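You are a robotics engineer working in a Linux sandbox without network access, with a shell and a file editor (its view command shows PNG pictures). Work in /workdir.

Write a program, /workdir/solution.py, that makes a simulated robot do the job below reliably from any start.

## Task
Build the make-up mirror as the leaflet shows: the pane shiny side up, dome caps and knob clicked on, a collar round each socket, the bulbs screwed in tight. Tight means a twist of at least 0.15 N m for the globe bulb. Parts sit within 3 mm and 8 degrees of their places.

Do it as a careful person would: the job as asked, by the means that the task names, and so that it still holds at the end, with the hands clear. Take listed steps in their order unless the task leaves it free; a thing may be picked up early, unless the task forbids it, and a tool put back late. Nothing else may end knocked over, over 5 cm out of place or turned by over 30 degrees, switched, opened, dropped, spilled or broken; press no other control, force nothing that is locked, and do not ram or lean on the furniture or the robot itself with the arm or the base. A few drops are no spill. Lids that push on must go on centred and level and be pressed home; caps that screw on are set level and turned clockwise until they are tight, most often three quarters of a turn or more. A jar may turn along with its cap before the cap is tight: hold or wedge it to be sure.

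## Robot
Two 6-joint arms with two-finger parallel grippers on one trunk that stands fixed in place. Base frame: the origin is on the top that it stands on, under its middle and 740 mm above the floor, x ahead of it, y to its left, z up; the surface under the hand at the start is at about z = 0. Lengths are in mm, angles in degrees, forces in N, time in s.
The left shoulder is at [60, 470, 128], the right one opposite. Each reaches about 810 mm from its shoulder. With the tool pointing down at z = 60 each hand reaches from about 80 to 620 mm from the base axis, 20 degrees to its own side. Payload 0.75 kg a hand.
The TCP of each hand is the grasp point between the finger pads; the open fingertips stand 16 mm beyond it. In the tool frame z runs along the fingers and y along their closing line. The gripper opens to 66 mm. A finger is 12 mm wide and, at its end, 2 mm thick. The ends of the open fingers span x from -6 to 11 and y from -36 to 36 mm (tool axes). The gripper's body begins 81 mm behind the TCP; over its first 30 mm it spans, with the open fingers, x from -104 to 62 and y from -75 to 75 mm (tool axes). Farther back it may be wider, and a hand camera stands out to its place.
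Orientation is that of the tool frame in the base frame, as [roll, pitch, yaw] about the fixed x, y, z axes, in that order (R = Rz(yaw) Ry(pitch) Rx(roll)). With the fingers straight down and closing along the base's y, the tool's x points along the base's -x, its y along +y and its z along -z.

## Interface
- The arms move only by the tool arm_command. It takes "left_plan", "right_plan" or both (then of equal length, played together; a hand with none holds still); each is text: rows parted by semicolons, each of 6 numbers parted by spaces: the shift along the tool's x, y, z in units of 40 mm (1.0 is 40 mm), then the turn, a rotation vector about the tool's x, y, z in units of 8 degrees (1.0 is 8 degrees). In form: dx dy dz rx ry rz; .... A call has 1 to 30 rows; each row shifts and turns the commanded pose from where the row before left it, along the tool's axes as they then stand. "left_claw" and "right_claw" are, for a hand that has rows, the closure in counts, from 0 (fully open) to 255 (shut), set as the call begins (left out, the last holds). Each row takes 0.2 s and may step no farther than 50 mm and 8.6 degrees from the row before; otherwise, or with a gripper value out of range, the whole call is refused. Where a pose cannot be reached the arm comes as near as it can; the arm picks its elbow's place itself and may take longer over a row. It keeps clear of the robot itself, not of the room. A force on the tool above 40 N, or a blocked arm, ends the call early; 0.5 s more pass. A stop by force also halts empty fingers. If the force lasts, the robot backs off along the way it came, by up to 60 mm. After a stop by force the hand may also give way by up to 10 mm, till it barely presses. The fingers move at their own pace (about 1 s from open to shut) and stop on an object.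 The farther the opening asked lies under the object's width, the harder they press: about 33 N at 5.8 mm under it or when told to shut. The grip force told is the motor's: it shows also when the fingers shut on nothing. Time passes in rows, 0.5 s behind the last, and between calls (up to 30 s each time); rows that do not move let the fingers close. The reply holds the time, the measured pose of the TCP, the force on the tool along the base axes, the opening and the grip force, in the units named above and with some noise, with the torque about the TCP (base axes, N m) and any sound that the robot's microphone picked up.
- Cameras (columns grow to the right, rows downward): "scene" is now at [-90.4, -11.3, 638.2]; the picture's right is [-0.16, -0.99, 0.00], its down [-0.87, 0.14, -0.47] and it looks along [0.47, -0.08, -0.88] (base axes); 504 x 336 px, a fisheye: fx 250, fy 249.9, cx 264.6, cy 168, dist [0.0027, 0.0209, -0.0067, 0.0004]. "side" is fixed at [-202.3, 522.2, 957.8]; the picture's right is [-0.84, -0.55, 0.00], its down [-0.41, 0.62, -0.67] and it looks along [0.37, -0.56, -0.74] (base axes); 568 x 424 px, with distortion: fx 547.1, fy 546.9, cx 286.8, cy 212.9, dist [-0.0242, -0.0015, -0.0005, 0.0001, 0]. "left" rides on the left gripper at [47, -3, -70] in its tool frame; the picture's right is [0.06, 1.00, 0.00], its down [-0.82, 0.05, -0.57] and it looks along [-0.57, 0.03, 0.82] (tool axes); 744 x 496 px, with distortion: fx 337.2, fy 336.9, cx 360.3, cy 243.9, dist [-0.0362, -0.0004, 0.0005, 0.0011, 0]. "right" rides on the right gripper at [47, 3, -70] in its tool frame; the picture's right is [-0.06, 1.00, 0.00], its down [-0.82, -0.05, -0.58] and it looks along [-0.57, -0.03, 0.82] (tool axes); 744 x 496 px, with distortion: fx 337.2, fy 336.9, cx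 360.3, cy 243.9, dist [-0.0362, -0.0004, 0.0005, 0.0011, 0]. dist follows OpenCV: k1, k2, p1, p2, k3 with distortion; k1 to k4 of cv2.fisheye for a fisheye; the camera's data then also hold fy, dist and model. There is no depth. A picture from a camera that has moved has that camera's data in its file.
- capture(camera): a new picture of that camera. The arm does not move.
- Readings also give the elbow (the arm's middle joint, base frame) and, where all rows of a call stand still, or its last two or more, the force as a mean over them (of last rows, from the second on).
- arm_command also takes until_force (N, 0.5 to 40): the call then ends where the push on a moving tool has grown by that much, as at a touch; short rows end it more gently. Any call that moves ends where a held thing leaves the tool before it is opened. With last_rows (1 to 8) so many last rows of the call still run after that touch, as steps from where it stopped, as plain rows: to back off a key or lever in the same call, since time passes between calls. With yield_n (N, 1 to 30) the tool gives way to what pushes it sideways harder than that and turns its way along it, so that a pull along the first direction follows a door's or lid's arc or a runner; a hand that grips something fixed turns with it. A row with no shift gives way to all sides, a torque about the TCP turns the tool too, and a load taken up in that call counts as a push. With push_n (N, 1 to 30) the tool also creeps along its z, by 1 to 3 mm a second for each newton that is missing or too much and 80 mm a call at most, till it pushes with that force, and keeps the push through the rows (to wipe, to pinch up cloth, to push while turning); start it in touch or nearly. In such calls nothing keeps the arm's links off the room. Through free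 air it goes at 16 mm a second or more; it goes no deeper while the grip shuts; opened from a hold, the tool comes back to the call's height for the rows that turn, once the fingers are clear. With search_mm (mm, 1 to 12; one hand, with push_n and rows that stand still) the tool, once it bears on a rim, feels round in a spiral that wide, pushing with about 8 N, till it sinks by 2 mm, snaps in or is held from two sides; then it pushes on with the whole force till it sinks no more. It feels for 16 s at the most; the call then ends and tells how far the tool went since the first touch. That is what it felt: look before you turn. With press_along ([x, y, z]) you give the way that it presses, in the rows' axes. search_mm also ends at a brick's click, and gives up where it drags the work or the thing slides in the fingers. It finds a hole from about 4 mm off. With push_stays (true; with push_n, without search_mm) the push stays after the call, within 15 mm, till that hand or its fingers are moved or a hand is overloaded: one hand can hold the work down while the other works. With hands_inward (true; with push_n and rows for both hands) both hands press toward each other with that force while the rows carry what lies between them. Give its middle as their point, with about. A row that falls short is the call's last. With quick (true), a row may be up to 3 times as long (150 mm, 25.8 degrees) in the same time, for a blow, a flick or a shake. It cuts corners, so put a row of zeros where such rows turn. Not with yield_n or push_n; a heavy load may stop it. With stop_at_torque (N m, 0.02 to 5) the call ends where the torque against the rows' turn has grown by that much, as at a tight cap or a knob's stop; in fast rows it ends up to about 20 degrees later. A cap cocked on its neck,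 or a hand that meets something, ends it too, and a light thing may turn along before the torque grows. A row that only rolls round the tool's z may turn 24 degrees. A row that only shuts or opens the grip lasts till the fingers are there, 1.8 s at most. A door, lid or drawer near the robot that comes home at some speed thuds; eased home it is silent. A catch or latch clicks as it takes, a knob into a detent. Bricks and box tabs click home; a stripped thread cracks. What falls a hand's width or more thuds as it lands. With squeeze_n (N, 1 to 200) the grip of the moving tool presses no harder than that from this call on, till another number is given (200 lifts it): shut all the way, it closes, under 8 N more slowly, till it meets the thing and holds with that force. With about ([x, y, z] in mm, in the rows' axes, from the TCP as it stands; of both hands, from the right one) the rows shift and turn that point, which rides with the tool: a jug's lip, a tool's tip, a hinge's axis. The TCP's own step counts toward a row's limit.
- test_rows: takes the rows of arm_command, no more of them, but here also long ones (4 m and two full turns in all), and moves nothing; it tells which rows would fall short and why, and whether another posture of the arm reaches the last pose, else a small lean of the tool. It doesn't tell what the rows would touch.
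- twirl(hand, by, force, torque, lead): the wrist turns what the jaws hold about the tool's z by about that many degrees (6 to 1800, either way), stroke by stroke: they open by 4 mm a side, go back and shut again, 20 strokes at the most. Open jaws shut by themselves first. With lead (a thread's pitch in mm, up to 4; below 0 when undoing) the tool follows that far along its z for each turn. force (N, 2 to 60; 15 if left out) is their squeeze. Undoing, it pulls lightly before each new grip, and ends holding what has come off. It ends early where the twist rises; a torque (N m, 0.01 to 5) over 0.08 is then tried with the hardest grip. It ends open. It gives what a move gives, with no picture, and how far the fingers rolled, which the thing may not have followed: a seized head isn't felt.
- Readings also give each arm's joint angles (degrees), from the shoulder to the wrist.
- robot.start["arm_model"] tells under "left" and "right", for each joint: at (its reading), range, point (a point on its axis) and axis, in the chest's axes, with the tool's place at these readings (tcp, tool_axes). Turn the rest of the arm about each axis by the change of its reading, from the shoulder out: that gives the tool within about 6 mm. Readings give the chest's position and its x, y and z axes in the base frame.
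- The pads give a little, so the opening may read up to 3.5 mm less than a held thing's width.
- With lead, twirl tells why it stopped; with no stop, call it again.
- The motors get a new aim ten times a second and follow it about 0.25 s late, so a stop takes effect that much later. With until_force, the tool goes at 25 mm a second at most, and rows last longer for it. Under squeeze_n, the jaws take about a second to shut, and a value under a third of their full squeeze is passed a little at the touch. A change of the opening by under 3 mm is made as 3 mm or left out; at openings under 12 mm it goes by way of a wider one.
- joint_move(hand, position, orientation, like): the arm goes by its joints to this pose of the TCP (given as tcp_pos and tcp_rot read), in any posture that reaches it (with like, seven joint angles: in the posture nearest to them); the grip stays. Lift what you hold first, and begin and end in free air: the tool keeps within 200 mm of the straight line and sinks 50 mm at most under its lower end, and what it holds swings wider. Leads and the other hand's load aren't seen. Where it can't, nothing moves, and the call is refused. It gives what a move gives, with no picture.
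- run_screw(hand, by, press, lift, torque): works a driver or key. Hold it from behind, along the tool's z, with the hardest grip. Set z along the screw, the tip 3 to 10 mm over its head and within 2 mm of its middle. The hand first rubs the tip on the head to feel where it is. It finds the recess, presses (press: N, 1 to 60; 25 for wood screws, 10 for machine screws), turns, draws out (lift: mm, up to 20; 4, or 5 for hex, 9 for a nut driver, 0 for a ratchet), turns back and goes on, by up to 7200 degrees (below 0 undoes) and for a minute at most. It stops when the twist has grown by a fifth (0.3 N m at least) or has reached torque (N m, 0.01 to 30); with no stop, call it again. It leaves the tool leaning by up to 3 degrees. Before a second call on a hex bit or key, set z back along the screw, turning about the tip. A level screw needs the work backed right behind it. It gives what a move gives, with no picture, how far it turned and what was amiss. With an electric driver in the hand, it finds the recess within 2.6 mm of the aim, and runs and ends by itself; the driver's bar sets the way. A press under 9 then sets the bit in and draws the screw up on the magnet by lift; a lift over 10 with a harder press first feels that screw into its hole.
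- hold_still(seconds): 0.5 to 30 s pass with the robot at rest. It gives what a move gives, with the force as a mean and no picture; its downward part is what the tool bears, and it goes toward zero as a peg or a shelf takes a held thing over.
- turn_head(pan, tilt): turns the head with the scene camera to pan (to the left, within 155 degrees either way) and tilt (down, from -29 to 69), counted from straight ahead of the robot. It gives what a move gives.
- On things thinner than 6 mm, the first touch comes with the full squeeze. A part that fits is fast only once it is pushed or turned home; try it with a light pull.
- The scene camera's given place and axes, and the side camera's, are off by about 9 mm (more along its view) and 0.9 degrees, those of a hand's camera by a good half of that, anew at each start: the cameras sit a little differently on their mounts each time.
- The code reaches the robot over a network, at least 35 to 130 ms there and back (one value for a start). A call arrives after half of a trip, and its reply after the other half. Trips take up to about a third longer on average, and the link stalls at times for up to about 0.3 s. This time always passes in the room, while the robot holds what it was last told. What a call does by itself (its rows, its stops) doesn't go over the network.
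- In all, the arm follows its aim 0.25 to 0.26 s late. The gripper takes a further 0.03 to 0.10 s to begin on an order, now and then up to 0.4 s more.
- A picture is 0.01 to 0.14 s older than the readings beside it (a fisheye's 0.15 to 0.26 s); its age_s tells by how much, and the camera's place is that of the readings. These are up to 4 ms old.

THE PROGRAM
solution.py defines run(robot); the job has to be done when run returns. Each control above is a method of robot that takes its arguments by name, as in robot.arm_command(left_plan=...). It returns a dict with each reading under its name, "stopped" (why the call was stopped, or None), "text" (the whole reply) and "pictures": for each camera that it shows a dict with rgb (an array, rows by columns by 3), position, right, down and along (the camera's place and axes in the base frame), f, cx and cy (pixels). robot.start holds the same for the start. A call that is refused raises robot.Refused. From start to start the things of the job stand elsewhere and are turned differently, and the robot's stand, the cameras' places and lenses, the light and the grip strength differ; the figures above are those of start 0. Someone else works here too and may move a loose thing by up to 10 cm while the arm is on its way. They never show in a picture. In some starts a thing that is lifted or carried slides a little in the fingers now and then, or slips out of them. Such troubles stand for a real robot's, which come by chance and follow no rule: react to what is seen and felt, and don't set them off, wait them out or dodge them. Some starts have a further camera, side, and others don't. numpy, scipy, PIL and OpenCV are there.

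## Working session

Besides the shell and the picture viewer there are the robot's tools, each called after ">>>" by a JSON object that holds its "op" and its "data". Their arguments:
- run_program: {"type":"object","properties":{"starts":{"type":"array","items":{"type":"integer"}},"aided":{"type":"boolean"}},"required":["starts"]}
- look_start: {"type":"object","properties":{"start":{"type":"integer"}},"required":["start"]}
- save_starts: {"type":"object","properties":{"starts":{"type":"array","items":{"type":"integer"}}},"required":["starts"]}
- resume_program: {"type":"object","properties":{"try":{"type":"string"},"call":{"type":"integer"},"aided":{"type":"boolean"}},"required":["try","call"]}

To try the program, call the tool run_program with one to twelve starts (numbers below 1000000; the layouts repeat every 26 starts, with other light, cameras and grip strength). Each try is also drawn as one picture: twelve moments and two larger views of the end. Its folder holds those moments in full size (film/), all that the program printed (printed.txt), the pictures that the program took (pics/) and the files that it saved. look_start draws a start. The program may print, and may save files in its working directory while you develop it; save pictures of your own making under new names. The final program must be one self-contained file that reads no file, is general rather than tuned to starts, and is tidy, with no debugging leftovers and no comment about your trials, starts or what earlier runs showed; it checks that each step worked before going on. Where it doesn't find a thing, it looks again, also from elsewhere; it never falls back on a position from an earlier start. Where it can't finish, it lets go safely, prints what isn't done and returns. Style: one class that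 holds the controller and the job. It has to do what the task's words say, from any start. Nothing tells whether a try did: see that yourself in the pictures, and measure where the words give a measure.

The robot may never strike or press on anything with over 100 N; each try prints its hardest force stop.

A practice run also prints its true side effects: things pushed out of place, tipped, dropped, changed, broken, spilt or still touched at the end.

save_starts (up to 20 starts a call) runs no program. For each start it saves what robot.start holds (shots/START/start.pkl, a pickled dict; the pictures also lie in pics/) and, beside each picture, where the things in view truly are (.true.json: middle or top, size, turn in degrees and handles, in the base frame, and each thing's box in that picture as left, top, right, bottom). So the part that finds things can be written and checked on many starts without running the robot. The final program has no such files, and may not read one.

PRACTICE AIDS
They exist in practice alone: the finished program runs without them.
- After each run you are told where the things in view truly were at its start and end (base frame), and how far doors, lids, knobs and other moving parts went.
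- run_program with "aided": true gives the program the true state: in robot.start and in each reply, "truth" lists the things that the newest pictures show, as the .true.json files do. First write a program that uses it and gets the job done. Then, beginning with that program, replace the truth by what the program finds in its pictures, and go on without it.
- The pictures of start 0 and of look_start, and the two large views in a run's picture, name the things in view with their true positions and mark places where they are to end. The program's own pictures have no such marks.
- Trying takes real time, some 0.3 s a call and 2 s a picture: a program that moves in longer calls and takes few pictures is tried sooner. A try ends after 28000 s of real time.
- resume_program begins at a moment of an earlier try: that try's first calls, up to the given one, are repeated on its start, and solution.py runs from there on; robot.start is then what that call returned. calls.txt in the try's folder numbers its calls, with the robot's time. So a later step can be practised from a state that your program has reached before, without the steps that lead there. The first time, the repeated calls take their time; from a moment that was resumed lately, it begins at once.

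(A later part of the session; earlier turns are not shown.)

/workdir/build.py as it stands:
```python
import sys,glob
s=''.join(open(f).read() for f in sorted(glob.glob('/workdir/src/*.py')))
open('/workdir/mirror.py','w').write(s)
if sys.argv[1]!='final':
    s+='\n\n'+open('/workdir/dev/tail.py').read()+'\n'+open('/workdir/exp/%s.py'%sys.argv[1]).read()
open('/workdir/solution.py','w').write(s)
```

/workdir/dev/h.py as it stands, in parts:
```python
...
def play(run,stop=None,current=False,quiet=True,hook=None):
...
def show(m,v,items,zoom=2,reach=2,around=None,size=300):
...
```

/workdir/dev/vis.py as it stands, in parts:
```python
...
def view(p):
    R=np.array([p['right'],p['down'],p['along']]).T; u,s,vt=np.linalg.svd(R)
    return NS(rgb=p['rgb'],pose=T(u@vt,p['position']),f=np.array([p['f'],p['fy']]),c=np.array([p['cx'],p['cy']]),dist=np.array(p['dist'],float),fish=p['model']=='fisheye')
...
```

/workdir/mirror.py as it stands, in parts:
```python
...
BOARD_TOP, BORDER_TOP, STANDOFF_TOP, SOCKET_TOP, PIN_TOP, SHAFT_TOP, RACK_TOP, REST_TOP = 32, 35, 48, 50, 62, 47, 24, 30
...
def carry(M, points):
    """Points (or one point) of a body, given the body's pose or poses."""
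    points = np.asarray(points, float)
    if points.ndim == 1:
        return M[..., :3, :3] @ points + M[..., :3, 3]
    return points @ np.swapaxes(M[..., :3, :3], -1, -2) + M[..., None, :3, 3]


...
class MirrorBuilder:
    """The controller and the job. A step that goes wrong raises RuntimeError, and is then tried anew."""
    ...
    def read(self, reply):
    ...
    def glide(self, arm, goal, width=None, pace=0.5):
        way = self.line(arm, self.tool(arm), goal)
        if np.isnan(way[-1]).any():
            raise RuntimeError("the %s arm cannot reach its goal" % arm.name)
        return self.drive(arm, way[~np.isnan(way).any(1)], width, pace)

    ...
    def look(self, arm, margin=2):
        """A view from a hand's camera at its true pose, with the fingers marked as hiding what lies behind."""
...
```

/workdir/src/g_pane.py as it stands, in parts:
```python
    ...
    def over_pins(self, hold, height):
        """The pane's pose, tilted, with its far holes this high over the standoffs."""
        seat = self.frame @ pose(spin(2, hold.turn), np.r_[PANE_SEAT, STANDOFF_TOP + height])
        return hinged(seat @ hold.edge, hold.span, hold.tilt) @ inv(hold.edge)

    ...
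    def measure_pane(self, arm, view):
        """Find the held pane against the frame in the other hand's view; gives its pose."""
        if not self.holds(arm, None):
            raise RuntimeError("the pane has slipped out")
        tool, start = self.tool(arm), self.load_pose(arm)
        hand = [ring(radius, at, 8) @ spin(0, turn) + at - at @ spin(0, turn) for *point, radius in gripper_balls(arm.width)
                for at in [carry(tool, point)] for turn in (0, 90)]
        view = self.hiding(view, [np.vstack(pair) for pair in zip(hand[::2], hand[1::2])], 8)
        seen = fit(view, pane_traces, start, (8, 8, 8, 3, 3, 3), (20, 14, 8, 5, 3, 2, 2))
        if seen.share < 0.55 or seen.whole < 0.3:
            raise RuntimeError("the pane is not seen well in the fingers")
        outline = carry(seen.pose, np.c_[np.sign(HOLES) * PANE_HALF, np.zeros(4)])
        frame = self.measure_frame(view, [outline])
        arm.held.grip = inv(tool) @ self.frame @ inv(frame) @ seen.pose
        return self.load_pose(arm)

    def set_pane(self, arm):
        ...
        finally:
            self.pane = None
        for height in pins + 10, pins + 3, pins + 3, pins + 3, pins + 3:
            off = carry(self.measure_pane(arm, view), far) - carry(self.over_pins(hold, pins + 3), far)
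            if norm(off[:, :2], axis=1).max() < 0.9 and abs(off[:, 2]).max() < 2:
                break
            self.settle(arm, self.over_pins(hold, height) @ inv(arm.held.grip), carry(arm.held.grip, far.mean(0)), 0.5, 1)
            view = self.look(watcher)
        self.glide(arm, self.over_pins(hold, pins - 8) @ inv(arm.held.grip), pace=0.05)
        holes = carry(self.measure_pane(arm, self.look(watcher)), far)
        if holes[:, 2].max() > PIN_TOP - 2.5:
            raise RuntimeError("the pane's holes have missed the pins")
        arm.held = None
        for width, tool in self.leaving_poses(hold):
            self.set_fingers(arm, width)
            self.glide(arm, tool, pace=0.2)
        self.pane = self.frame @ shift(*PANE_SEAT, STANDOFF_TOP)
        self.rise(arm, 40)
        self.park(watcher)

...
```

```bash
cd /workdir; cat runs/015_start24/trace.txt | cut -c1-260 | tail -32; echo; cat runs/015_start6/trace.txt | cut -c1-260 | tail -32; ls runs; free -m; df -h /workdir | tail -1
```

```text
[93 c56] prepare bulb(330,-222,22|95) bulb(577,-319,22|70) bulb(166,-299,22|67) bulb(368,-342,23|71) bulb(257,-389,21|69) bulb(285,-122,22|71) coll(104,-3,-0) coll(584,-168,-1) coll(252,-226,-0) coll(93,-121,-0) coll(77,-197,-0) coll(210,-138,-1) dome(324,467,
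[93 c56] checkpoint step0
[95 c58] find_pane [475.57 479.56  30.33] 97.2
[95 c58] pane_plan side 180 t -0 slew 0 flip -1 turn 180 tilt 16 c 13.7
[103 c61] settle [0.9  1.29 1.39]
[107 c63] settle [ 0.24 -0.73 -0.08]
[108 c64] take_pane w 4.8
[119 c67] measure_frame [330.54 154.1    0.18] -97.14
[119 c67] measure_pane grip change [ 4.33  4.05 -1.98  0.55 -0.6  -0.14] far holes [-5.55  4.7  74.1  -5.48  5.25 75.61] F None
[120 c68] settle [-0.1   0.27 -0.28]
[120 c69] measure_frame [330.42 154.08   0.11] -97.07
[120 c69] measure_pane grip change [ 4.65  3.92 -1.8   0.86 -0.89 -0.04] far holes [ 0.24  0.81 71.2   0.2   0.4  72.13] F None
[122 c70] settle [ 0.13 -0.3  -0.13]
[122 c71] measure_frame [330.48 153.97   0.21] -97.07
[122 c71] measure_pane grip change [ 4.58  4.01 -1.87  0.45 -0.59 -0.27] far holes [-0.34 -0.65 65.55 -0.24  0.07 64.67] F None
[124 c73] measure_frame [330.54 153.78   0.31] -97.17
[124 c73] measure_pane grip change [ 4.24  4.22 -0.74  0.22  0.29 -0.42] far holes [-0.1  -0.84 60.16  0.05  0.19 58.08] F None
[124 c73] !! the pane's holes have missed the pins

[117 c66] prepare bulb(640,-320,22|71) bulb(530,-481,20|70) bulb(473,-398,21|69) bulb(321,-313,22|70) bulb(339,-201,21|72) bulb(102,-226,21|70) coll(89,-108,-0) coll(279,-445,-1) coll(96,-338,-1) coll(230,-273,-0) coll(267,-175,-0) coll(170,-317,-0) dome(333,4
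[117 c66] checkpoint step0
[119 c68] find_pane [420.68 347.46  30.81] -74.0
[119 c68] pane_plan side 0 t -20 slew -15 flip 1 turn 0 tilt 16 c 14.1
[126 c71] settle [ 0.56  0.21 -0.5 ]
[130 c73] settle [ 1.1  -0.03 -0.01]
[131 c74] take_pane w 4.8
[141 c77] measure_frame [351.83  48.28  -0.22] -89.48
[141 c77] measure_pane grip change [-2.88 -3.32 -1.56 -0.23  0.69 -0.13] far holes [-5.47  5.36 70.32 -5.48  4.87 69.02] F None
[146 c81] settle [-0.17 -0.1  -0.75]
[146 c82] measure_frame [351.85  48.1   -0.18] -89.45
[146 c82] measure_pane grip change [-2.95 -3.49 -1.36 -0.22  0.66 -0.21] far holes [-0.5   0.27 71.53 -0.49 -0.13 71.43] F None
[154 c88] settle [-0.01 -0.55  1.61]
[154 c89] measure_frame [352.03  48.44   0.02] -89.52
[154 c89] measure_pane grip change [-3.01 -2.77 -0.87 -1.92  1.83  0.02] far holes [ 0.88 -1.42 67.48  0.82  0.35 64.14] F None
[157 c91] settle [-0.12  0.25 -0.11]
[157 c92] measure_frame [351.98  48.22  -0.11] -89.49
[157 c92] measure_pane grip change [-2.98 -3.01 -2.09 -0.14  1.1  -0.18] far holes [-0.5   1.39 62.47 -0.56 -0.4  66.53] F None
[160 c94] settle [ 0.31  0.18 -0.38]
[160 c95] measure_frame [352.1   48.37  -0.11] -89.54
[160 c95] measure_pane grip change [-3.36 -2.58 -1.08 -2.14  1.56 -0.12] far holes [ 0.77 -0.74 67.7   0.65  1.36 62.68] F None
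[168 c101] settle [-0.11 -0.49  0.71]
[170 c104] measure_frame [351.97  48.3   -0.24] -89.49
[170 c104] measure_pane grip change [-3.87 -1.78 -1.36 -3.52  2.28 -0.04] far holes [ 1.06  0.66 57.02  1.02  1.79 54.51] F None
[192 c114] measure_frame [351.1   47.57  -0.1 ] -89.47
[192 c114] inspect_pane [-0.86  1.31 -0.37 -0.92 -0.06  0.12]
003_start0
004_start17
004_start6
004_start7
005_start6
006_start6
007_start6
008_start6
009_start0
009_start11
009_start24
009_start6
010_start0
010_start6
011_start17
011_start6
012_start17
012_start6
013_start6
014_start17
015_start24
015_start6
               total        used        free      shared  buff/cache   available
Mem:            3984         331        3573          13         299        3652
Swap:              0           0           0
/dev/vda        252G  2.2G   79G   3% /
```

```bash
cd /workdir/dev; cat > q1.py <<'E'
from h import *
ims=[]
def hook(m,box):
    f=m.MirrorBuilder.measure_pane
    def g(s,arm,view):
        r=f(s,arm,view)
        if view.n in (82,89,92,104): ims.append(show(m,view,[(m.pane_traces,r)],zoom=2,around=r[:3,3],size=420)[:700,:840])
        return r
    m.MirrorBuilder.measure_pane=g
box=play('015_start6',hook=hook)
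ims=[cv2.copyMakeBorder(i,0,700-i.shape[0],0,840-i.shape[1],0) for i in ims]
cv2.imwrite('/workdir/tmp/a.png',np.vstack([np.hstack(ims[:2]),np.hstack(ims[2:4])]))
E
python q1.py
```

```text
(no output)
```

View /workdir/tmp/a.png

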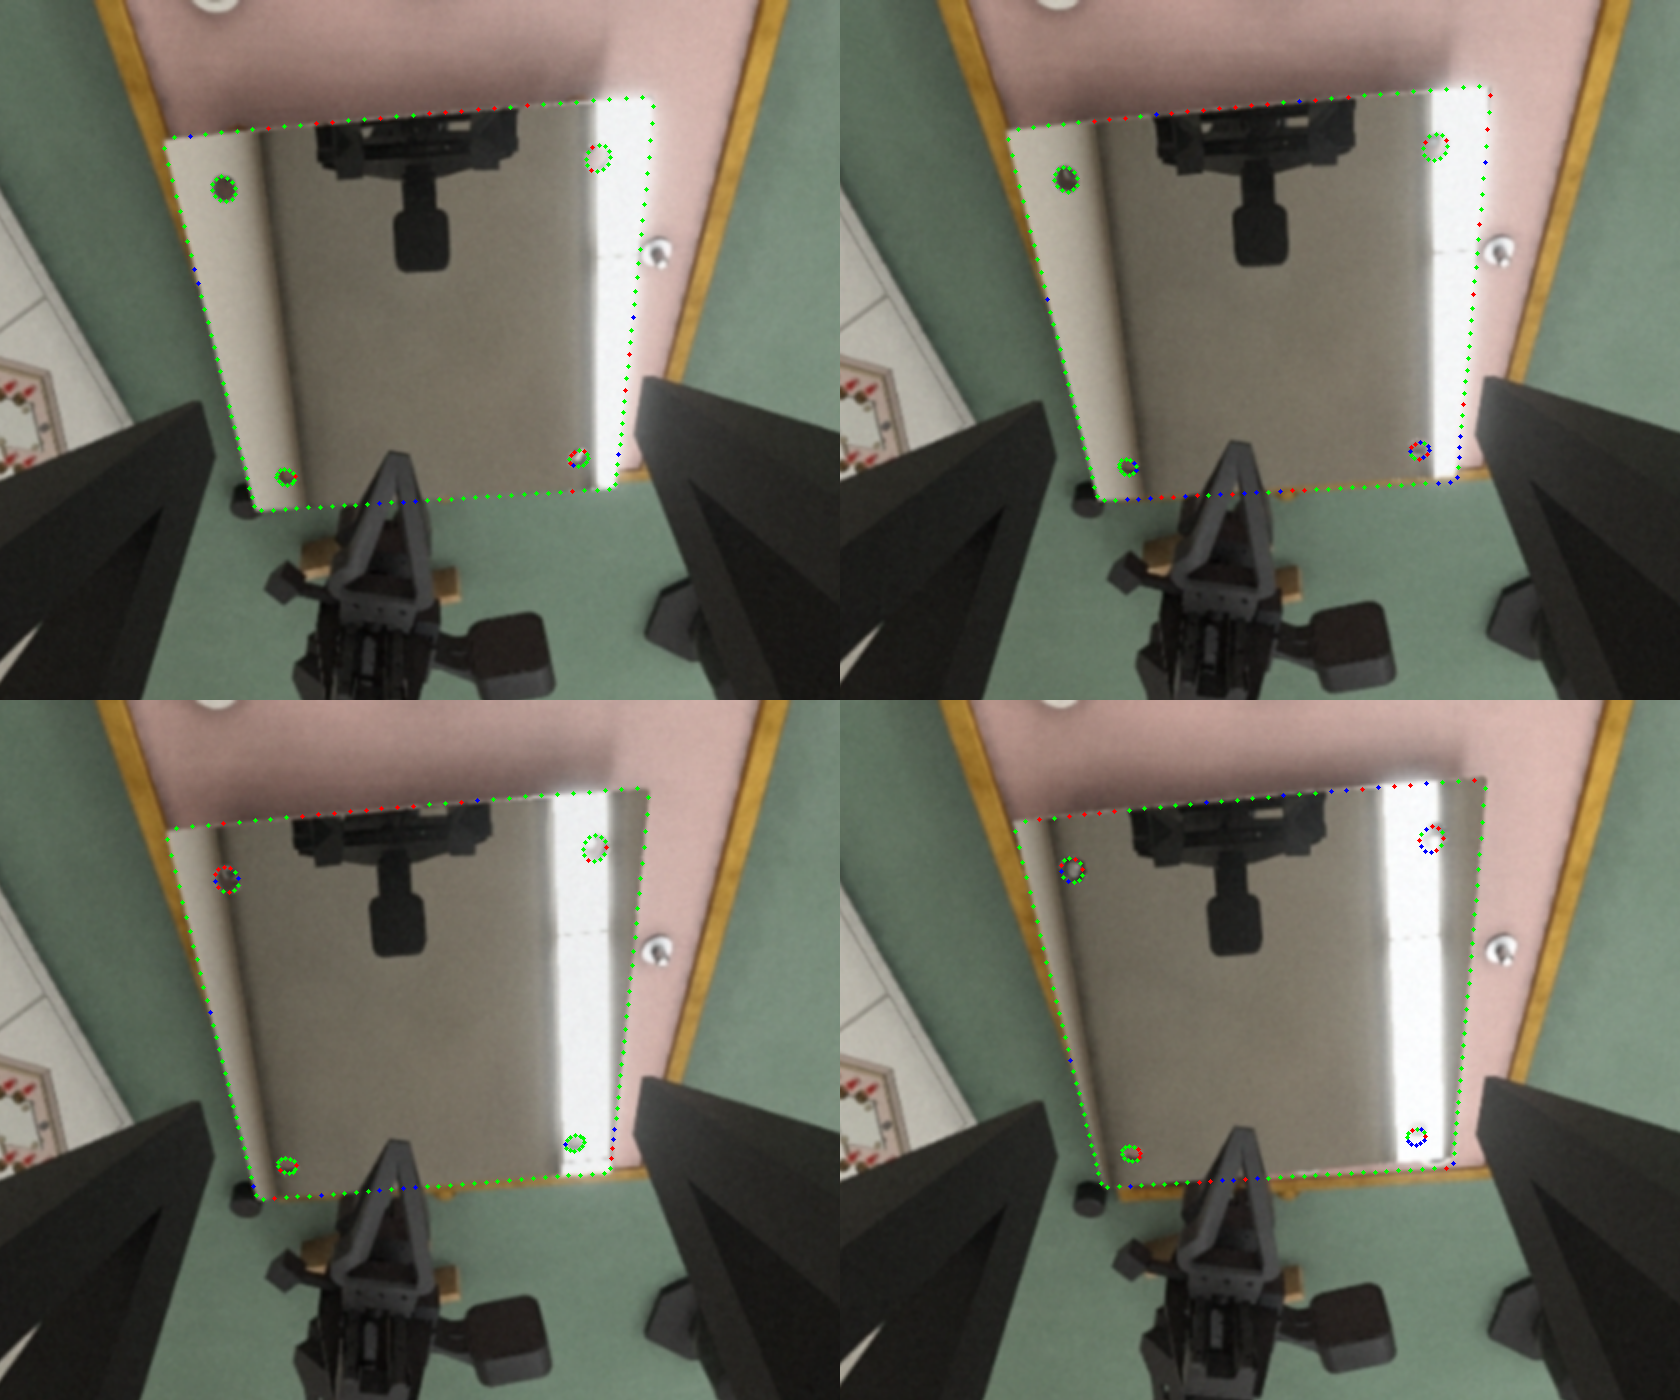

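```bash
cd /workdir; python - <<'E'
import re
p='src/g_pane.py'; s=open(p).read()
s=s.replace("(8, 8, 8, 3, 3, 3), (20, 14, 8, 5, 3, 2, 2))\n        if seen.share < 0.55 or seen.whole < 0.3:","(8, 8, 4, 0.03, 0.03, 3), (20, 14, 8, 5, 3, 2, 2), start)\n        if seen.share < 0.45 or seen.whole < 0.3:")
s=s.replace("""        self.glide(arm, self.over_pins(hold, pins - 8) @ inv(arm.held.grip), pace=0.05)
        holes = carry(self.measure_pane(arm, self.look(watcher)), far)
        if holes[:, 2].max() > PIN_TOP - 2.5:
""","""        for _ in range(2):
            self.glide(arm, self.over_pins(hold, pins - 8) @ inv(arm.held.grip), pace=0.05)
        off = carry(self.measure_pane(arm, self.look(watcher)), far) - carry(self.over_pins(hold, pins), far)
        if norm(off[:, :2], axis=1).max() > 3 or off[:, 2].mean() > -1:
""")
open(p,'w').write(s)
E
python build.py full
```

```text
(no output)
```

>>> {"op": "run_program", "data": {"starts": [6,24,0,17]}}

```text
start 6: the program ran to its end; ended at 2278 s after 1236 calls; force stops 9, the hardest at 47 N; side effects: vm holder was pushed out of place; picture: runs/016_start6/film.png
truly, at the start (base frame, mm): mirror frame middle [345.0, 50.0, 31.0], turned -90.0 degrees; mirror pane middle [415.0, 349.0, 33.0], turned -74.0 degrees; socket collar middle [86.0, -333.0, 8.0], turned -109.0 degrees; socket collar middle [256.0, -173.0, 8.0], turned -25.0 degrees; socket collar middle [159.0, -312.0, 8.0], turned -91.0 degrees; socket collar middle [82.0, -105.0, 8.0], turned 63.0 degrees; socket collar middle [220.0, -270.0, 8.0], turned 169.0 degrees; socket collar middle [268.0, -442.0, 8.0], turned -78.0 degrees; dome cap middle [124.0, 303.0, 8.0], turned 8.0 degrees; dome cap middle [358.0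, 253.0, 8.0], turned -151.0 degrees; dome cap middle [530.0, 171.0, 8.0], turned -19.0 degrees; dome cap middle [330.0, 486.0, 8.0], turned -158.0 degrees; dimmer knob middle [507.0, 251.0, 9.0], turned -17.0 degrees; globe bulb middle [321.0, -215.0, 18.0], turned -114.0 degrees; globe bulb middle [625.0, -304.0, 18.0], turned 107.0 degrees; globe bulb middle [96.0, -238.0, 18.0], turned -73.0 degrees
truly, at the end (base frame, mm): mirror frame middle [343.0, 49.0, 31.0], turned -90.0 degrees; mirror pane middle [362.0, 49.0, 51.0], turned -91.0 degrees; socket collar middle [424.0, 178.0, 40.0], turned -175.0 degrees; socket collar middle [262.0, -81.0, 40.0], turned -16.0 degrees; socket collar middle [265.0, 180.0, 40.0], turned 129.0 degrees; socket collar middle [344.0, 179.0, 40.0], turned -58.0 degrees; socket collar middle [342.0, -82.0, 40.0], turned 178.0 degrees; socket collar middle [421.0, -82.0, 40.0], turned -38.0 degrees; dome cap middle [432.0, -18.0, 61.0], turned 156.0 degrees; dome cap middle [433.0, 114.0, 61.0], turned -28.0 degrees; dome cap middle [290.0, -17.0, 61.0], turned 131.0 degrees; dimmer knob middle [245.0, 50.0, 44.0], turned -88.0 degrees; globe bulb middle [321.0, -215.0, 18.0], turned -114.0 degrees; globe bulb middle [344.0, 179.0, 74.0], turned -132.0 degrees; globe bulb middle [424.0, 178.0, 82.0], turned -68.0 degrees; globe bulb middle [264.0, 179.0, 74.0], turned -53.0 degrees
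[c489] the right arm was stopped: stopped in row 4 (right hand): the force on the tool passed its limit at 40 N (the readings are from after the stop); the commanded pose is now the measured one
[c496] the right arm was stopped: stopped in row 2 (right hand): the force on the tool passed its limit at 40 N (the readings are from after the stop); the commanded pose is now the measured one
[c503] the right arm was stopped: stopped in row 2 (right hand): the force on the tool passed its limit at 40 N (the readings are from after the stop); the commanded pose is now the measured one
[c510] the right arm was stopped: stopped in row 4 (right hand): the force on the tool passed its limit at 40 N (the readings are from after the stop); the commanded pose is now the measured one
[c517] the right arm was stopped: stopped in row 3 (right hand): the force on the tool passed its limit at 40 N (the readings are from after the stop); the commanded pose is now the measured one
[c524] the right arm was stopped: stopped in row 3 (right hand): the force on the tool passed its limit at 40 N (the readings are from after the stop); the commanded pose is now the measured one
[c531] the right arm was stopped: stopped in row 3 (right hand): the force on the tool passed its limit at 47 N (the readings are from after the stop); the commanded pose is now the measured one
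[c541] the right arm stays 14 mm off its goal
[c548] the right arm was stopped: stopped in row 3 (right hand): the force on the tool passed its limit at 40 N (the readings are from after the stop); the commanded pose is now the measured one
[c555] the right arm was stopped: stopped in row 4 (right hand): the force on the tool passed its limit at 41 N (the readings are from after the stop); the commanded pose is now the measured one
[c665] the frame is not where it was
[c809] no way is found to take a bulb and fit it
[c951] no way is found to take a bulb and fit it
[c1093] no way is found to take a bulb and fit it
[c1235] no way is found to take a bulb and fit it

start 24: the program ran to its end; ended at 2616 s after 1243 calls; force stops 0; side effects: none; picture: runs/016_start24/film.png
truly, at the start (base frame, mm): mirror frame middle [320.0, 160.0, 31.0], turned -96.0 degrees; mirror pane middle [462.0, 487.0, 33.0], turned -82.0 degrees; socket collar middle [95.0, 2.0, 8.0], turned -16.0 degrees; socket collar middle [70.0, -195.0, 8.0], turned 31.0 degrees; socket collar middle [85.0, -119.0, 8.0], turned 152.0 degrees; socket collar middle [576.0, -160.0, 8.0], turned -145.0 degrees; socket collar middle [202.0, -135.0, 8.0], turned -172.0 degrees; socket collar middle [244.0, -221.0, 8.0], turned -129.0 degrees; dome cap middle [194.0, 486.0, 8.0], turned -11.0 degrees; dome cap middle [95.0, 333.0, 8.0], turned -171.0 degrees; dome cap middle [99.0, 249.0, 8.0], turned -176.0 degrees; dome cap middle [311.0, 473.0, 8.0], turned -45.0 degrees; dimmer knob middle [267.0, 439.0, 9.0], turned 15.0 degrees; globe bulb middle [338.0, -215.0, 26.0], turned 179.0 degrees; globe bulb middle [378.0, -332.0, 18.0], turned -88.0 degrees; globe bulb middle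 [156.0, -278.0, 18.0], turned 102.0 degrees
truly, at the end (base frame, mm): mirror frame middle [316.0, 147.0, 31.0], turned -97.0 degrees; mirror pane middle [334.0, 146.0, 51.0], turned -97.0 degrees; socket collar middle [95.0, 2.0, 8.0], turned -16.0 degrees; socket collar middle [395.0, 29.0, 49.0], turned -74.0 degrees; socket collar middle [85.0, -119.0, 8.0], turned 152.0 degrees; socket collar middle [220.0, 28.0, 40.0], turned -68.0 degrees; socket collar middle [379.0, 7.0, 40.0], turned 56.0 degrees; socket collar middle [299.0, 18.0, 40.0], turned -155.0 degrees; dome cap middle [396.0, 70.0, 61.0], turned 126.0 degrees; dome cap middle [413.0, 201.0, 61.0], turned -150.0 degrees; dome cap middle [255.0, 88.0, 61.0], turned 141.0 degrees; dome cap middle [272.0, 219.0, 61.0], turned -95.0 degrees; dimmer knob middle [219.0, 159.0, 44.0], turned -36.0 degrees; globe bulb middle [338.0, -215.0, 26.0], turned 179.0 degrees; globe bulb middle [300.0, 18.0, 74.0], turned 85.0 degrees; globe bulb middle [156.0, -278.0, 18.0], turned 102.0 degrees
[c201] the collar is not home in its seat
[c245] the collar is no longer where it was
[c406] the collar does not enter its seat
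[c416] the collar does not enter its seat
[c427] the collar does not enter its seat
[c439] the collar does not enter its seat
[c451] the collar does not enter its seat
[c460] the right arm stays 4 mm off its goal
[c467] the collar does not enter its seat
[c475] the collar does not enter its seat
[c476] no place is found to lay the collar down
[c477] no place is found to lay the collar down
[c478] no place is found to lay the collar down
[c479] no place is found to lay the collar down
[c479] no place is found to lay the collar down
[c479] no place is found to lay the collar down
[c479] no place is found to lay the collar down
[c479] no place is found to lay the collar down
[c479] no place is found to lay the collar down
[c479] no place is found to lay the collar down
[c479] no place is found to lay the collar down
[c479] no place is found to lay the collar down
[c479] no place is found to lay the collar down
[c479] no place is found to lay the collar down
[c479] no place is found to lay the collar down
[c479] no place is found to lay the collar down
[c479] no place is found to lay the collar down
[c479] no place is found to lay the collar down
[c490] the collar does not enter its seat
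[c497] the collar does not enter its seat
[c507] the collar does not enter its seat
[c519] the collar does not enter its seat
[c531] the collar does not enter its seat
[c543] the collar does not enter its seat
[c550] the collar does not enter its seat
[c557] the collar does not enter its seat
[c565] the collar does not enter its seat
[c573] the collar does not enter its seat
[c585] the collar does not enter its seat
[c592] the collar does not enter its seat
[c603] the collar does not enter its seat
[c611] the collar does not enter its seat
[c621] the collar does not enter its seat
[c631] the collar does not enter its seat
[c641] the collar does not enter its seat
[c648] the collar does not enter its seat
[c658] the collar does not enter its seat
[c665] the collar does not enter its seat
[c677] the collar does not enter its seat
[c686] the collar does not enter its seat
[c693] the collar does not enter its seat
[c707] the collar is not home in its seat
[c798] the bulb is not home in its seat
[c873] the bulb is no longer where it was
[c1022] the right arm fell short of its goal
[c1039] the frame is not where it was

start 0: the program ran to its end; ended at 5642 s after 2877 calls; force stops 0; side effects: vm bulb2 is still touched; picture: runs/016_start0/film.png
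truly, at the start (base frame, mm): mirror frame middle [326.0, -133.0, 31.0], turned -89.0 degrees; mirror pane middle [456.0, 193.0, 33.0], turned -88.0 degrees; socket collar middle [188.0, -418.0, 8.0], turned 68.0 degrees; socket collar middle [655.0, -400.0, 8.0], turned 86.0 degrees; socket collar middle [270.0, -423.0, 8.0], turned -12.0 degrees; socket collar middle [61.0, -234.0, 8.0], turned -155.0 degrees; socket collar middle [438.0, -651.0, 8.0], turned -72.0 degrees; socket collar middle [177.0, -613.0, 8.0], turned 61.0 degrees; dome cap middle [111.0, -127.0, 8.0], turned 49.0 degrees; dome cap middle [174.0, 94.0, 8.0], turned 177.0 degrees; dome cap middle [69.0, 141.0, 8.0], turned 53.0 degrees; dome cap middle [262.0, 118.0, 8.0], turned 88.0 degrees; dimmer knob middle [323.0, 188.0, 9.0], turned 58.0 degrees; globe bulb middle [650.0, -491.0, 18.0], turned 145.0 degrees; globe bulb middle [256.0, -519.0, 18.0], turned -90.0 degrees; globe bulb middle [288.0, -674.0, 18.0], turned 5.0 degrees
truly, at the end (base frame, mm): mirror frame middle [325.0, -134.0, 31.0], turned -89.0 degrees; mirror pane middle [343.0, -133.0, 51.0], turned -89.0 degrees; socket collar middle [400.0, -9.0, 57.0], turned -167.0 degrees; socket collar middle [403.0, -3.0, 40.0], turned 92.0 degrees; socket collar middle [247.0, -266.0, 40.0], turned 61.0 degrees; socket collar middle [243.0, -5.0, 40.0], turned 114.0 degrees; socket collar middle [407.0, -263.0, 40.0], turned -62.0 degrees; socket collar middle [326.0, -264.0, 40.0], turned 173.0 degrees; dome cap middle [273.0, -201.0, 61.0], turned 67.0 degrees; dome cap middle [413.0, -67.0, 61.0], turned -67.0 degrees; dome cap middle [415.0, -199.0, 61.0], turned 44.0 degrees; dome cap middle [271.0, -69.0, 61.0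], turned 37.0 degrees; dimmer knob middle [227.0, -136.0, 44.0], turned 78.0 degrees; globe bulb middle [650.0, -491.0, 18.0], turned 145.0 degrees; globe bulb middle [247.0, -266.0, 74.0], turned -66.0 degrees; globe bulb middle [350.0, -534.0, 310.0], turned -93.0 degrees
goal
[c293] the collar does not enter its seat
[c305] the collar does not enter its seat
[c354] the collar is not home in its seat
[c357] the collar is no longer where it was
[c515] the collar does not enter its seat
[c529] the collar does not enter its seat
[c537] the collar does not enter its seat
[c550] the collar does not enter its seat
[c562] the collar does not enter its seat
[c573] the collar does not enter its seat
[c585] the collar does not enter its seat
[c597] the collar is not home in its seat
[c737] no way is found to take a collar and fit it
[c875] no way is found to take a collar and fit it
[c1013] no way is found to take a collar and fit it
[c1151] no way is found to take a collar and fit it
[c1289] no way is found to take a collar and fit it
[c1427] no way is found to take a collar and fit it
[c1565] no way is found to take a collar and fit it
[c1703] no way is found to take a collar and fit it
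[c1841] no way is found to take a collar and fit it
[c1979] no way is found to take a collar and fit it
[c2117] no way is found to take a collar and fit it
[c2255] no way is found to take a collar and fit it
[c2393] no way is found to take a collar and fit it
[c2531] no way is found to take a collar and fit it
[c2653] the frame is not where it was
[c2804] the bulb is not seen well in the fingers
[c2807] the bulb is not seen well in the fingers
[c2810] the bulb is not seen well in the fingers
[c2813] the bulb is not seen well in the fingers
[c2816] the bulb is not seen well in the fingers
[c2819] the bulb is not seen well in the fingers
[c2822] the bulb is not seen well in the fingers
[c2825] the bulb is not seen well in the fingers
[c2828] the bulb is not seen well in the fingers
[c2831] the bulb is not seen well in the fingers
[c2834] the bulb is not seen well in the fingers
[c2837] the bulb is not seen well in the fingers
[c2840] the bulb is not seen well in the fingers
[c2843] the bulb is not seen well in the fingers
[c2846] the bulb is not seen well in the fingers
[c2849] the bulb is not seen well in the fingers
[c2852] the bulb is not seen well in the fingers
[c2855] the bulb is not seen well in the fingers
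[c2858] the bulb is not seen well in the fingers
[c2861] the bulb is not seen well in the fingers
[c2864] the bulb is not seen well in the fingers
[c2867] the bulb is not seen well in the fingers
[c2870] the bulb is not seen well in the fingers
[c2873] the bulb is not seen well in the fingers
[c2876] the bulb is not seen well in the fingers

start 17: the program ran to its end; ended at 2304 s after 1175 calls; force stops 0; side effects: vm bulb4 is still touched; picture: runs/016_start17/film.png
truly, at the start (base frame, mm): mirror frame middle [338.0, 16.0, 31.0], turned -90.0 degrees; mirror pane middle [383.0, 312.0, 33.0], turned -91.0 degrees; socket collar middle [429.0, -504.0, 8.0], turned -123.0 degrees; socket collar middle [238.0, -347.0, 8.0], turned -74.0 degrees; socket collar middle [201.0, -444.0, 8.0], turned 105.0 degrees; socket collar middle [156.0, -284.0, 8.0], turned -143.0 degrees; socket collar middle [126.0, -201.0, 8.0], turned 23.0 degrees; socket collar middle [264.0, -268.0, 8.0], turned 159.0 degrees; dome cap middle [131.0, 269.0, 8.0], turned 37.0 degrees; dome cap middle [259.0, 370.0, 8.0], turned 57.0 degrees; dome cap middle [126.0, 7.0, 8.0], turned -104.0 degrees; dome cap middle [159.0, 132.0, 8.0], turned 144.0 degrees; dimmer knob middle [187.0, 460.0, 9.0], turned 24.0 degrees; globe bulb middle [552.0, -346.0, 18.0], turned 163.0 degrees; globe bulb middle [393.0, -320.0, 48.0], turned -90.0 degrees; globe bulb middle [303.0, -497.0, 18.0], turned -50.0 degrees
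truly, at the end (base frame, mm): mirror frame middle [338.0, 16.0, 31.0], turned -90.0 degrees; mirror pane middle [356.0, 17.0, 51.0], turned -90.0 degrees; socket collar middle [339.0, -113.0, 40.0], turned -55.0 degrees; socket collar middle [419.0, -113.0, 40.0], turned -47.0 degrees; socket collar middle [201.0, -444.0, 8.0], turned 105.0 degrees; socket collar middle [259.0, -114.0, 40.0], turned 168.0 degrees; socket collar middle [126.0, -201.0, 8.0], turned 23.0 degrees; socket collar middle [365.0, -120.0, 49.0], turned 136.0 degrees; dome cap middle [427.0, 83.0, 61.0], turned 106.0 degrees; dome cap middle [285.0, 82.0, 61.0], turned 27.0 degrees; dome cap middle [428.0, -49.0, 61.0], turned 170.0 degrees; dome cap middle [286.0, -50.0, 61.0], turned -178.0 degrees; dimmer knob middle [240.0, 16.0, 44.0], turned 24.0 degrees; globe bulb middle [552.0, -346.0, 18.0], turned 163.0 degrees; globe bulb middle [195.0, -399.0, 18.0], turned -52.0 degrees; globe bulb middle [303.0, -497.0, 18.0], turned -50.0 degrees
[c146] the dome cap is not home in its seat
[c226] the collar is not home in its seat
[c388] the collar is not home in its seat
[c731] the collar does not enter its seat
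[c734] the frame is not where it was
[c746] the collar does not enter its seat
[c749] the frame is not where it was
[c752] the frame is not where it was
[c755] the frame is not where it was
[c758] the frame is not where it was
[c770] the collar does not enter its seat
[c782] the collar does not enter its seat
[c794] the collar does not enter its seat
[c797] the frame is not where it was
[c809] the collar does not enter its seat
[c819] the collar does not enter its seat
[c829] the collar does not enter its seat
[c832] the frame is not where it was
[c843] the collar does not enter its seat
[c846] the frame is not where it was
[c849] the frame is not where it was
[c852] the frame is not where it was
[c855] the frame is not where it was
[c858] the frame is not where it was
[c861] the frame is not where it was
[c873] the collar does not enter its seat
[c885] the collar does not enter its seat
[c888] the frame is not where it was
[c889] no place is found to lay the collar down
[c891] the frame is not where it was
[c894] the frame is not where it was
[c905] the collar does not enter its seat
[c908] the frame is not where it was
[c911] the frame is not where it was
[c914] the frame is not where it was
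[c923] the collar does not enter its seat
[c926] the frame is not where it was
[c936] the collar does not enter its seat
[c939] the frame is not where it was
[c942] the frame is not where it was
[c945] the frame is not where it was
[c948] the frame is not where it was
[c951] the frame is not where it was
[c954] the frame is not where it was
[c957] the frame is not where it was
[c960] the frame is not where it was
[c963] the frame is not where it was
[c966] the frame is not where it was
[c969] the frame is not where it was
[c972] the frame is not where it was
[c975] the frame is not where it was
[c986] the collar is not home in its seat
[c1067] the frame is not where it was
[c1070] the frame is not where it was
[c1074] the frame is not where it was
[c1077] the frame is not where it was
[c1080] the frame is not where it was
[c1093] the frame is not where it was
[c1174] the frame is not where it was
```

```bash
cd /workdir; du -sh runs/016*; awk -F'[][ ]' '{print}' runs/016_start24/trace.txt | grep -v '^\[[0-9]* c[0-9]*\] settle' | sed -n '14,110p' | cut -c1-200
```

```text
623M	runs/016_start0
204M	runs/016_start17
174M	runs/016_start24
214M	runs/016_start6
[152 c91] measure_frame [330.14 153.39  -0.16] -97.06
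[152 c91] inspect_pane [-0.13 -0.02 -0.46 -0.09  0.12  0.26]
[152 c91] checkpoint step1
[152 c91] plan dome cap left at [324. 467.  -0.] lean 0 tilt 0 cost 1.2 
[161 c97] pick True w 16.6
[164 c99] track n 34 share 0.92 z 84.4 lean 0.0
[164 c99] measure_grip [ 2.68  0.11 17.43] [ 0.  0. -1.]
[164 c99] measure_frame [329.9  153.22   0.16] -97.08
[169 c102] press 3  [ 0.49 -0.13 55.23] F [ 1.07 -0.63  4.84] w 16.6 
[171 c103] press 18  [ 1.17 -1.21 52.02] F [-1.39  2.21 19.76] w 16.5 heard: snap
[173 c104] press 1  [ 1.13 -1.12 52.13] F [-1.08  1.32  0.6 ] w 16.5 
[176 c107] measure_frame [329.64 153.19   0.07] -97.11
[176 c107] track n 52 share 0.81 z 54.0 lean 2.4
[176 c107] inspect DONE dome cap 0
[176 c107] plan dome cap left at [112. 244.  -0.] lean 0 tilt 16 cost 2.1 
[185 c113] pick True w 16.8
[188 c115] track n 33 share 0.82 z 82.9 lean 0.5
[188 c115] measure_grip [ 1.16  0.15 17.89] [ 0.27  0.   -0.96]
[188 c115] measure_frame [330.99 152.46   0.36] -97.23
[193 c119] press 3  [ 0.56  0.04 55.39] F [ 1.14 -1.19  5.  ] w 16.8 
[196 c120] press 18  [ 0.94 -0.53 53.03] F [ 1.72 -2.54 18.96] w 16.6 heard: snap
[198 c121] press 1  [ 0.93 -0.61 53.14] F [-2.48  5.26  3.54] w 16.6 
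[201 c124] measure_frame [330.84 152.48   0.3 ] -97.15
[201 c124] track n 61 share 0.98 z 55.4 lean 5.5
[201 c124] inspect DONE dome cap 2
[201 c124] plan dome cap left at [108. 329.  -0.] lean 0 tilt 32 cost 3.1 
[210 c130] pick True w 16.6
[213 c132] track n 38 share 0.97 z 83.1 lean 0.4
[213 c132] measure_grip [-1.87  0.11 17.72] [ 0.54  0.   -0.84]
[213 c132] measure_frame [331.18 152.17   0.4 ] -96.89
[218 c135] press 3  [ 0.06  0.02 54.97] F [-0.28  0.79  4.12] w 16.6 
[220 c136] press 18  [ 0.52 -0.14 52.33] F [ 7.18 -4.5  18.56] w 16.6 heard: snap
[222 c137] press 1  [ 0.5  -0.13 52.45] F [-7.86  6.26  4.69] w 16.6 
[226 c140] measure_frame [331.28 152.08   0.48] -96.91
[226 c140] track n 56 share 0.98 z 54.1 lean 0.4
[226 c140] inspect DONE dome cap 1
[226 c140] plan dome cap left at [207. 481.  -0.] lean 0 tilt 32 cost 4.0 
[235 c146] pick True w 16.6
[242 c149] track n 39 share 0.97 z 83.4 lean 0.8
[242 c149] measure_grip [-0.69  0.14 18.45] [ 0.53  0.   -0.85]
[242 c149] measure_frame [330.82 155.14   0.31] -97.12
[253 c157] press 3  [ 0.39 -0.29 62.1 ] F [-0.48  0.49  6.65] w 16.6 
[258 c158] press 4 {'search_mm': 4} [ 0.55 -2.19 54.96] F [ 0.99 -1.46  7.2 ] w 16.6 the left tool went since the first touch: [-0.3, -1.9, -7.7] stopped in row 5 (left hand): it sank and bears again,
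[261 c159] press 18  [ 1.2  -3.24 52.59] F [-10.04  10.77  16.92] w 16.6 heard: snap
[263 c160] press 1  [ 1.08 -3.19 52.66] F [-5.38  6.66  4.71] w 16.6 
[267 c163] measure_frame [330.92 155.15   0.4 ] -97.13
[267 c163] track n 57 share 0.98 z 53.2 lean 0.4
[267 c163] inspect DONE dome cap 3
[267 c163] checkpoint step2
[267 c163] plan knob left at [280. 432.  -1.] lean 0 tilt 0 cost 1.4 
[276 c169] pick True w 22.9
[279 c171] track n 41 share 1.00 z 68.4 lean 0.4
[279 c171] measure_grip [ 3.96  0.18 19.72] [ 0.01  0.   -1.  ]
[279 c171] measure_frame [330.21 154.53   0.3 ] -97.07
[284 c174] press 3  [ 0.17 -0.08 46.13] F [ 0.81 -0.09  7.94] w 22.9 
[290 c175] press 4 {'search_mm': 4} [ 1.12 -2.52 36.21] F [-0.33  0.81  7.18] w 22.9 the left tool went since the first touch: [0.8, -2.3, -9.8] stopped in row 5 (left hand): it sank and bears again, 
[293 c176] press 18  [ 1.3  -2.24 33.94] F [-3.02  6.32 19.66] w 22.8 heard: snap
[295 c177] press 1  [ 1.27 -2.21 34.03] F [-2.62  4.99  0.89] w 22.8 
[298 c180] measure_frame [330.39 154.27   0.22] -97.05
[298 c180] track n 37 share 0.58 z 34.1 lean 1.9
[298 c180] inspect DONE knob 0
[298 c180] checkpoint step3
[298 c180] plan collar right at [ 252. -225.   -0.] lean 0 tilt 0 cost 2.2 
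[311 c187] pick True w 34.0
[314 c189] track n 77 share 0.86 z 70.8 lean 0.9
[314 c189] measure_grip [ 3.45 -0.2  17.49] [-0.01  0.01 -1.  ]
[314 c189] measure_frame [330.94 154.     0.26] -96.96
[326 c197] press 3  [-0.65 -0.46 49.57] F [0.92 2.95 6.45] w 34.0 
[329 c198] press 4 {'search_mm': 4} [ 0.53  0.66 31.23] F [-2.17 -3.92  4.95] w 34.0 the right tool went since the first touch: [0.8, 0.8, -18.0] stopped in row 5 (right hand): it sank and bears again
[332 c201] measure_frame [330.52 154.19   0.27] -96.94
[332 c201] track n 68 share 0.61 z 30.3 lean 7.7
[332 c201] !! the collar is not home in its seat
[334 c202] search bulb(331,-221,23|95) bulb(577,-318,22|70) bulb(167,-299,22|68) bulb(368,-341,22|71) bulb(257,-388,21|70) bulb(286,-121,22|71) coll(105,-3,-0) coll(94,-125,-1) coll(584,-167,-1) coll(
[334 c202] plan collar right at [ 210. -138.   -1.] lean 0 tilt 8 cost 2.7 
[343 c208] pick True w 34.0
[347 c210] track n 81 share 0.87 z 71.5 lean 0.4
[347 c210] measure_grip [ 2.67 -0.19 17.42] [ 0.14  0.   -0.99]
[347 c210] measure_frame [331.43 154.01  -0.02] -96.99
[358 c218] press 3  [ 0.26  1.04 31.42] F [2.   3.39 6.28] w 33.9 
[362 c221] measure_frame [331.4  154.22   0.02] -97.06
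[362 c221] track n 86 share 0.76 z 31.1 lean 2.6
[362 c221] inspect DONE collar 3
[362 c221] plan collar right at [ 584. -167.   -1.] lean 0 tilt 8 cost 2.5 
[373 c229] pick True w 33.8
[377 c231] track n 79 share 0.85 z 73.5 lean 0.7
[377 c231] measure_grip [ 4.58 -0.19 17.29] [ 0.13 -0.   -0.99]
[377 c231] measure_frame [331.67 153.95   0.  ] -97.05
[388 c239] press 3  [ 0.07  1.6  38.62] F [0.44 0.81 4.47] w 33.8 
[391 c242] measure_frame [331.38 154.12  -0.03] -97.02
[391 c242] track n 79 share 0.71 z 32.1 lean 0.7
[391 c242] inspect DONE collar 5
[391 c242] plan collar left at [316.  27.  30.] lean 8 tilt 8 cost 3.2 
[400 c245] !! the collar is no longer where it was
[535 c316] search bulb(331,-221,23|95) bulb(578,-318,23|71) bulb(257,-386,23|68) bulb(368,-339,23|71) bulb(166,-299,23|68) bulb(285,-122,24|72) coll(90,-124,-0) coll(78,-198,-1) coll(104,0,-1)
[671 c387] search bulb(331,-221,23|95) bulb(577,-318,24|69) bulb(257,-386,23|68) bulb(368,-339,23|71) bulb(166,-298,23|68) bulb(285,-122,24|72) coll(104,0,-1) coll(78,-198,-1) coll(93,-122,-1)
[671 c387] plan collar right at [  78. -198.   -1.] lean 0 tilt 24 cost 6.0 
[681 c393] pick True w 34.0
```

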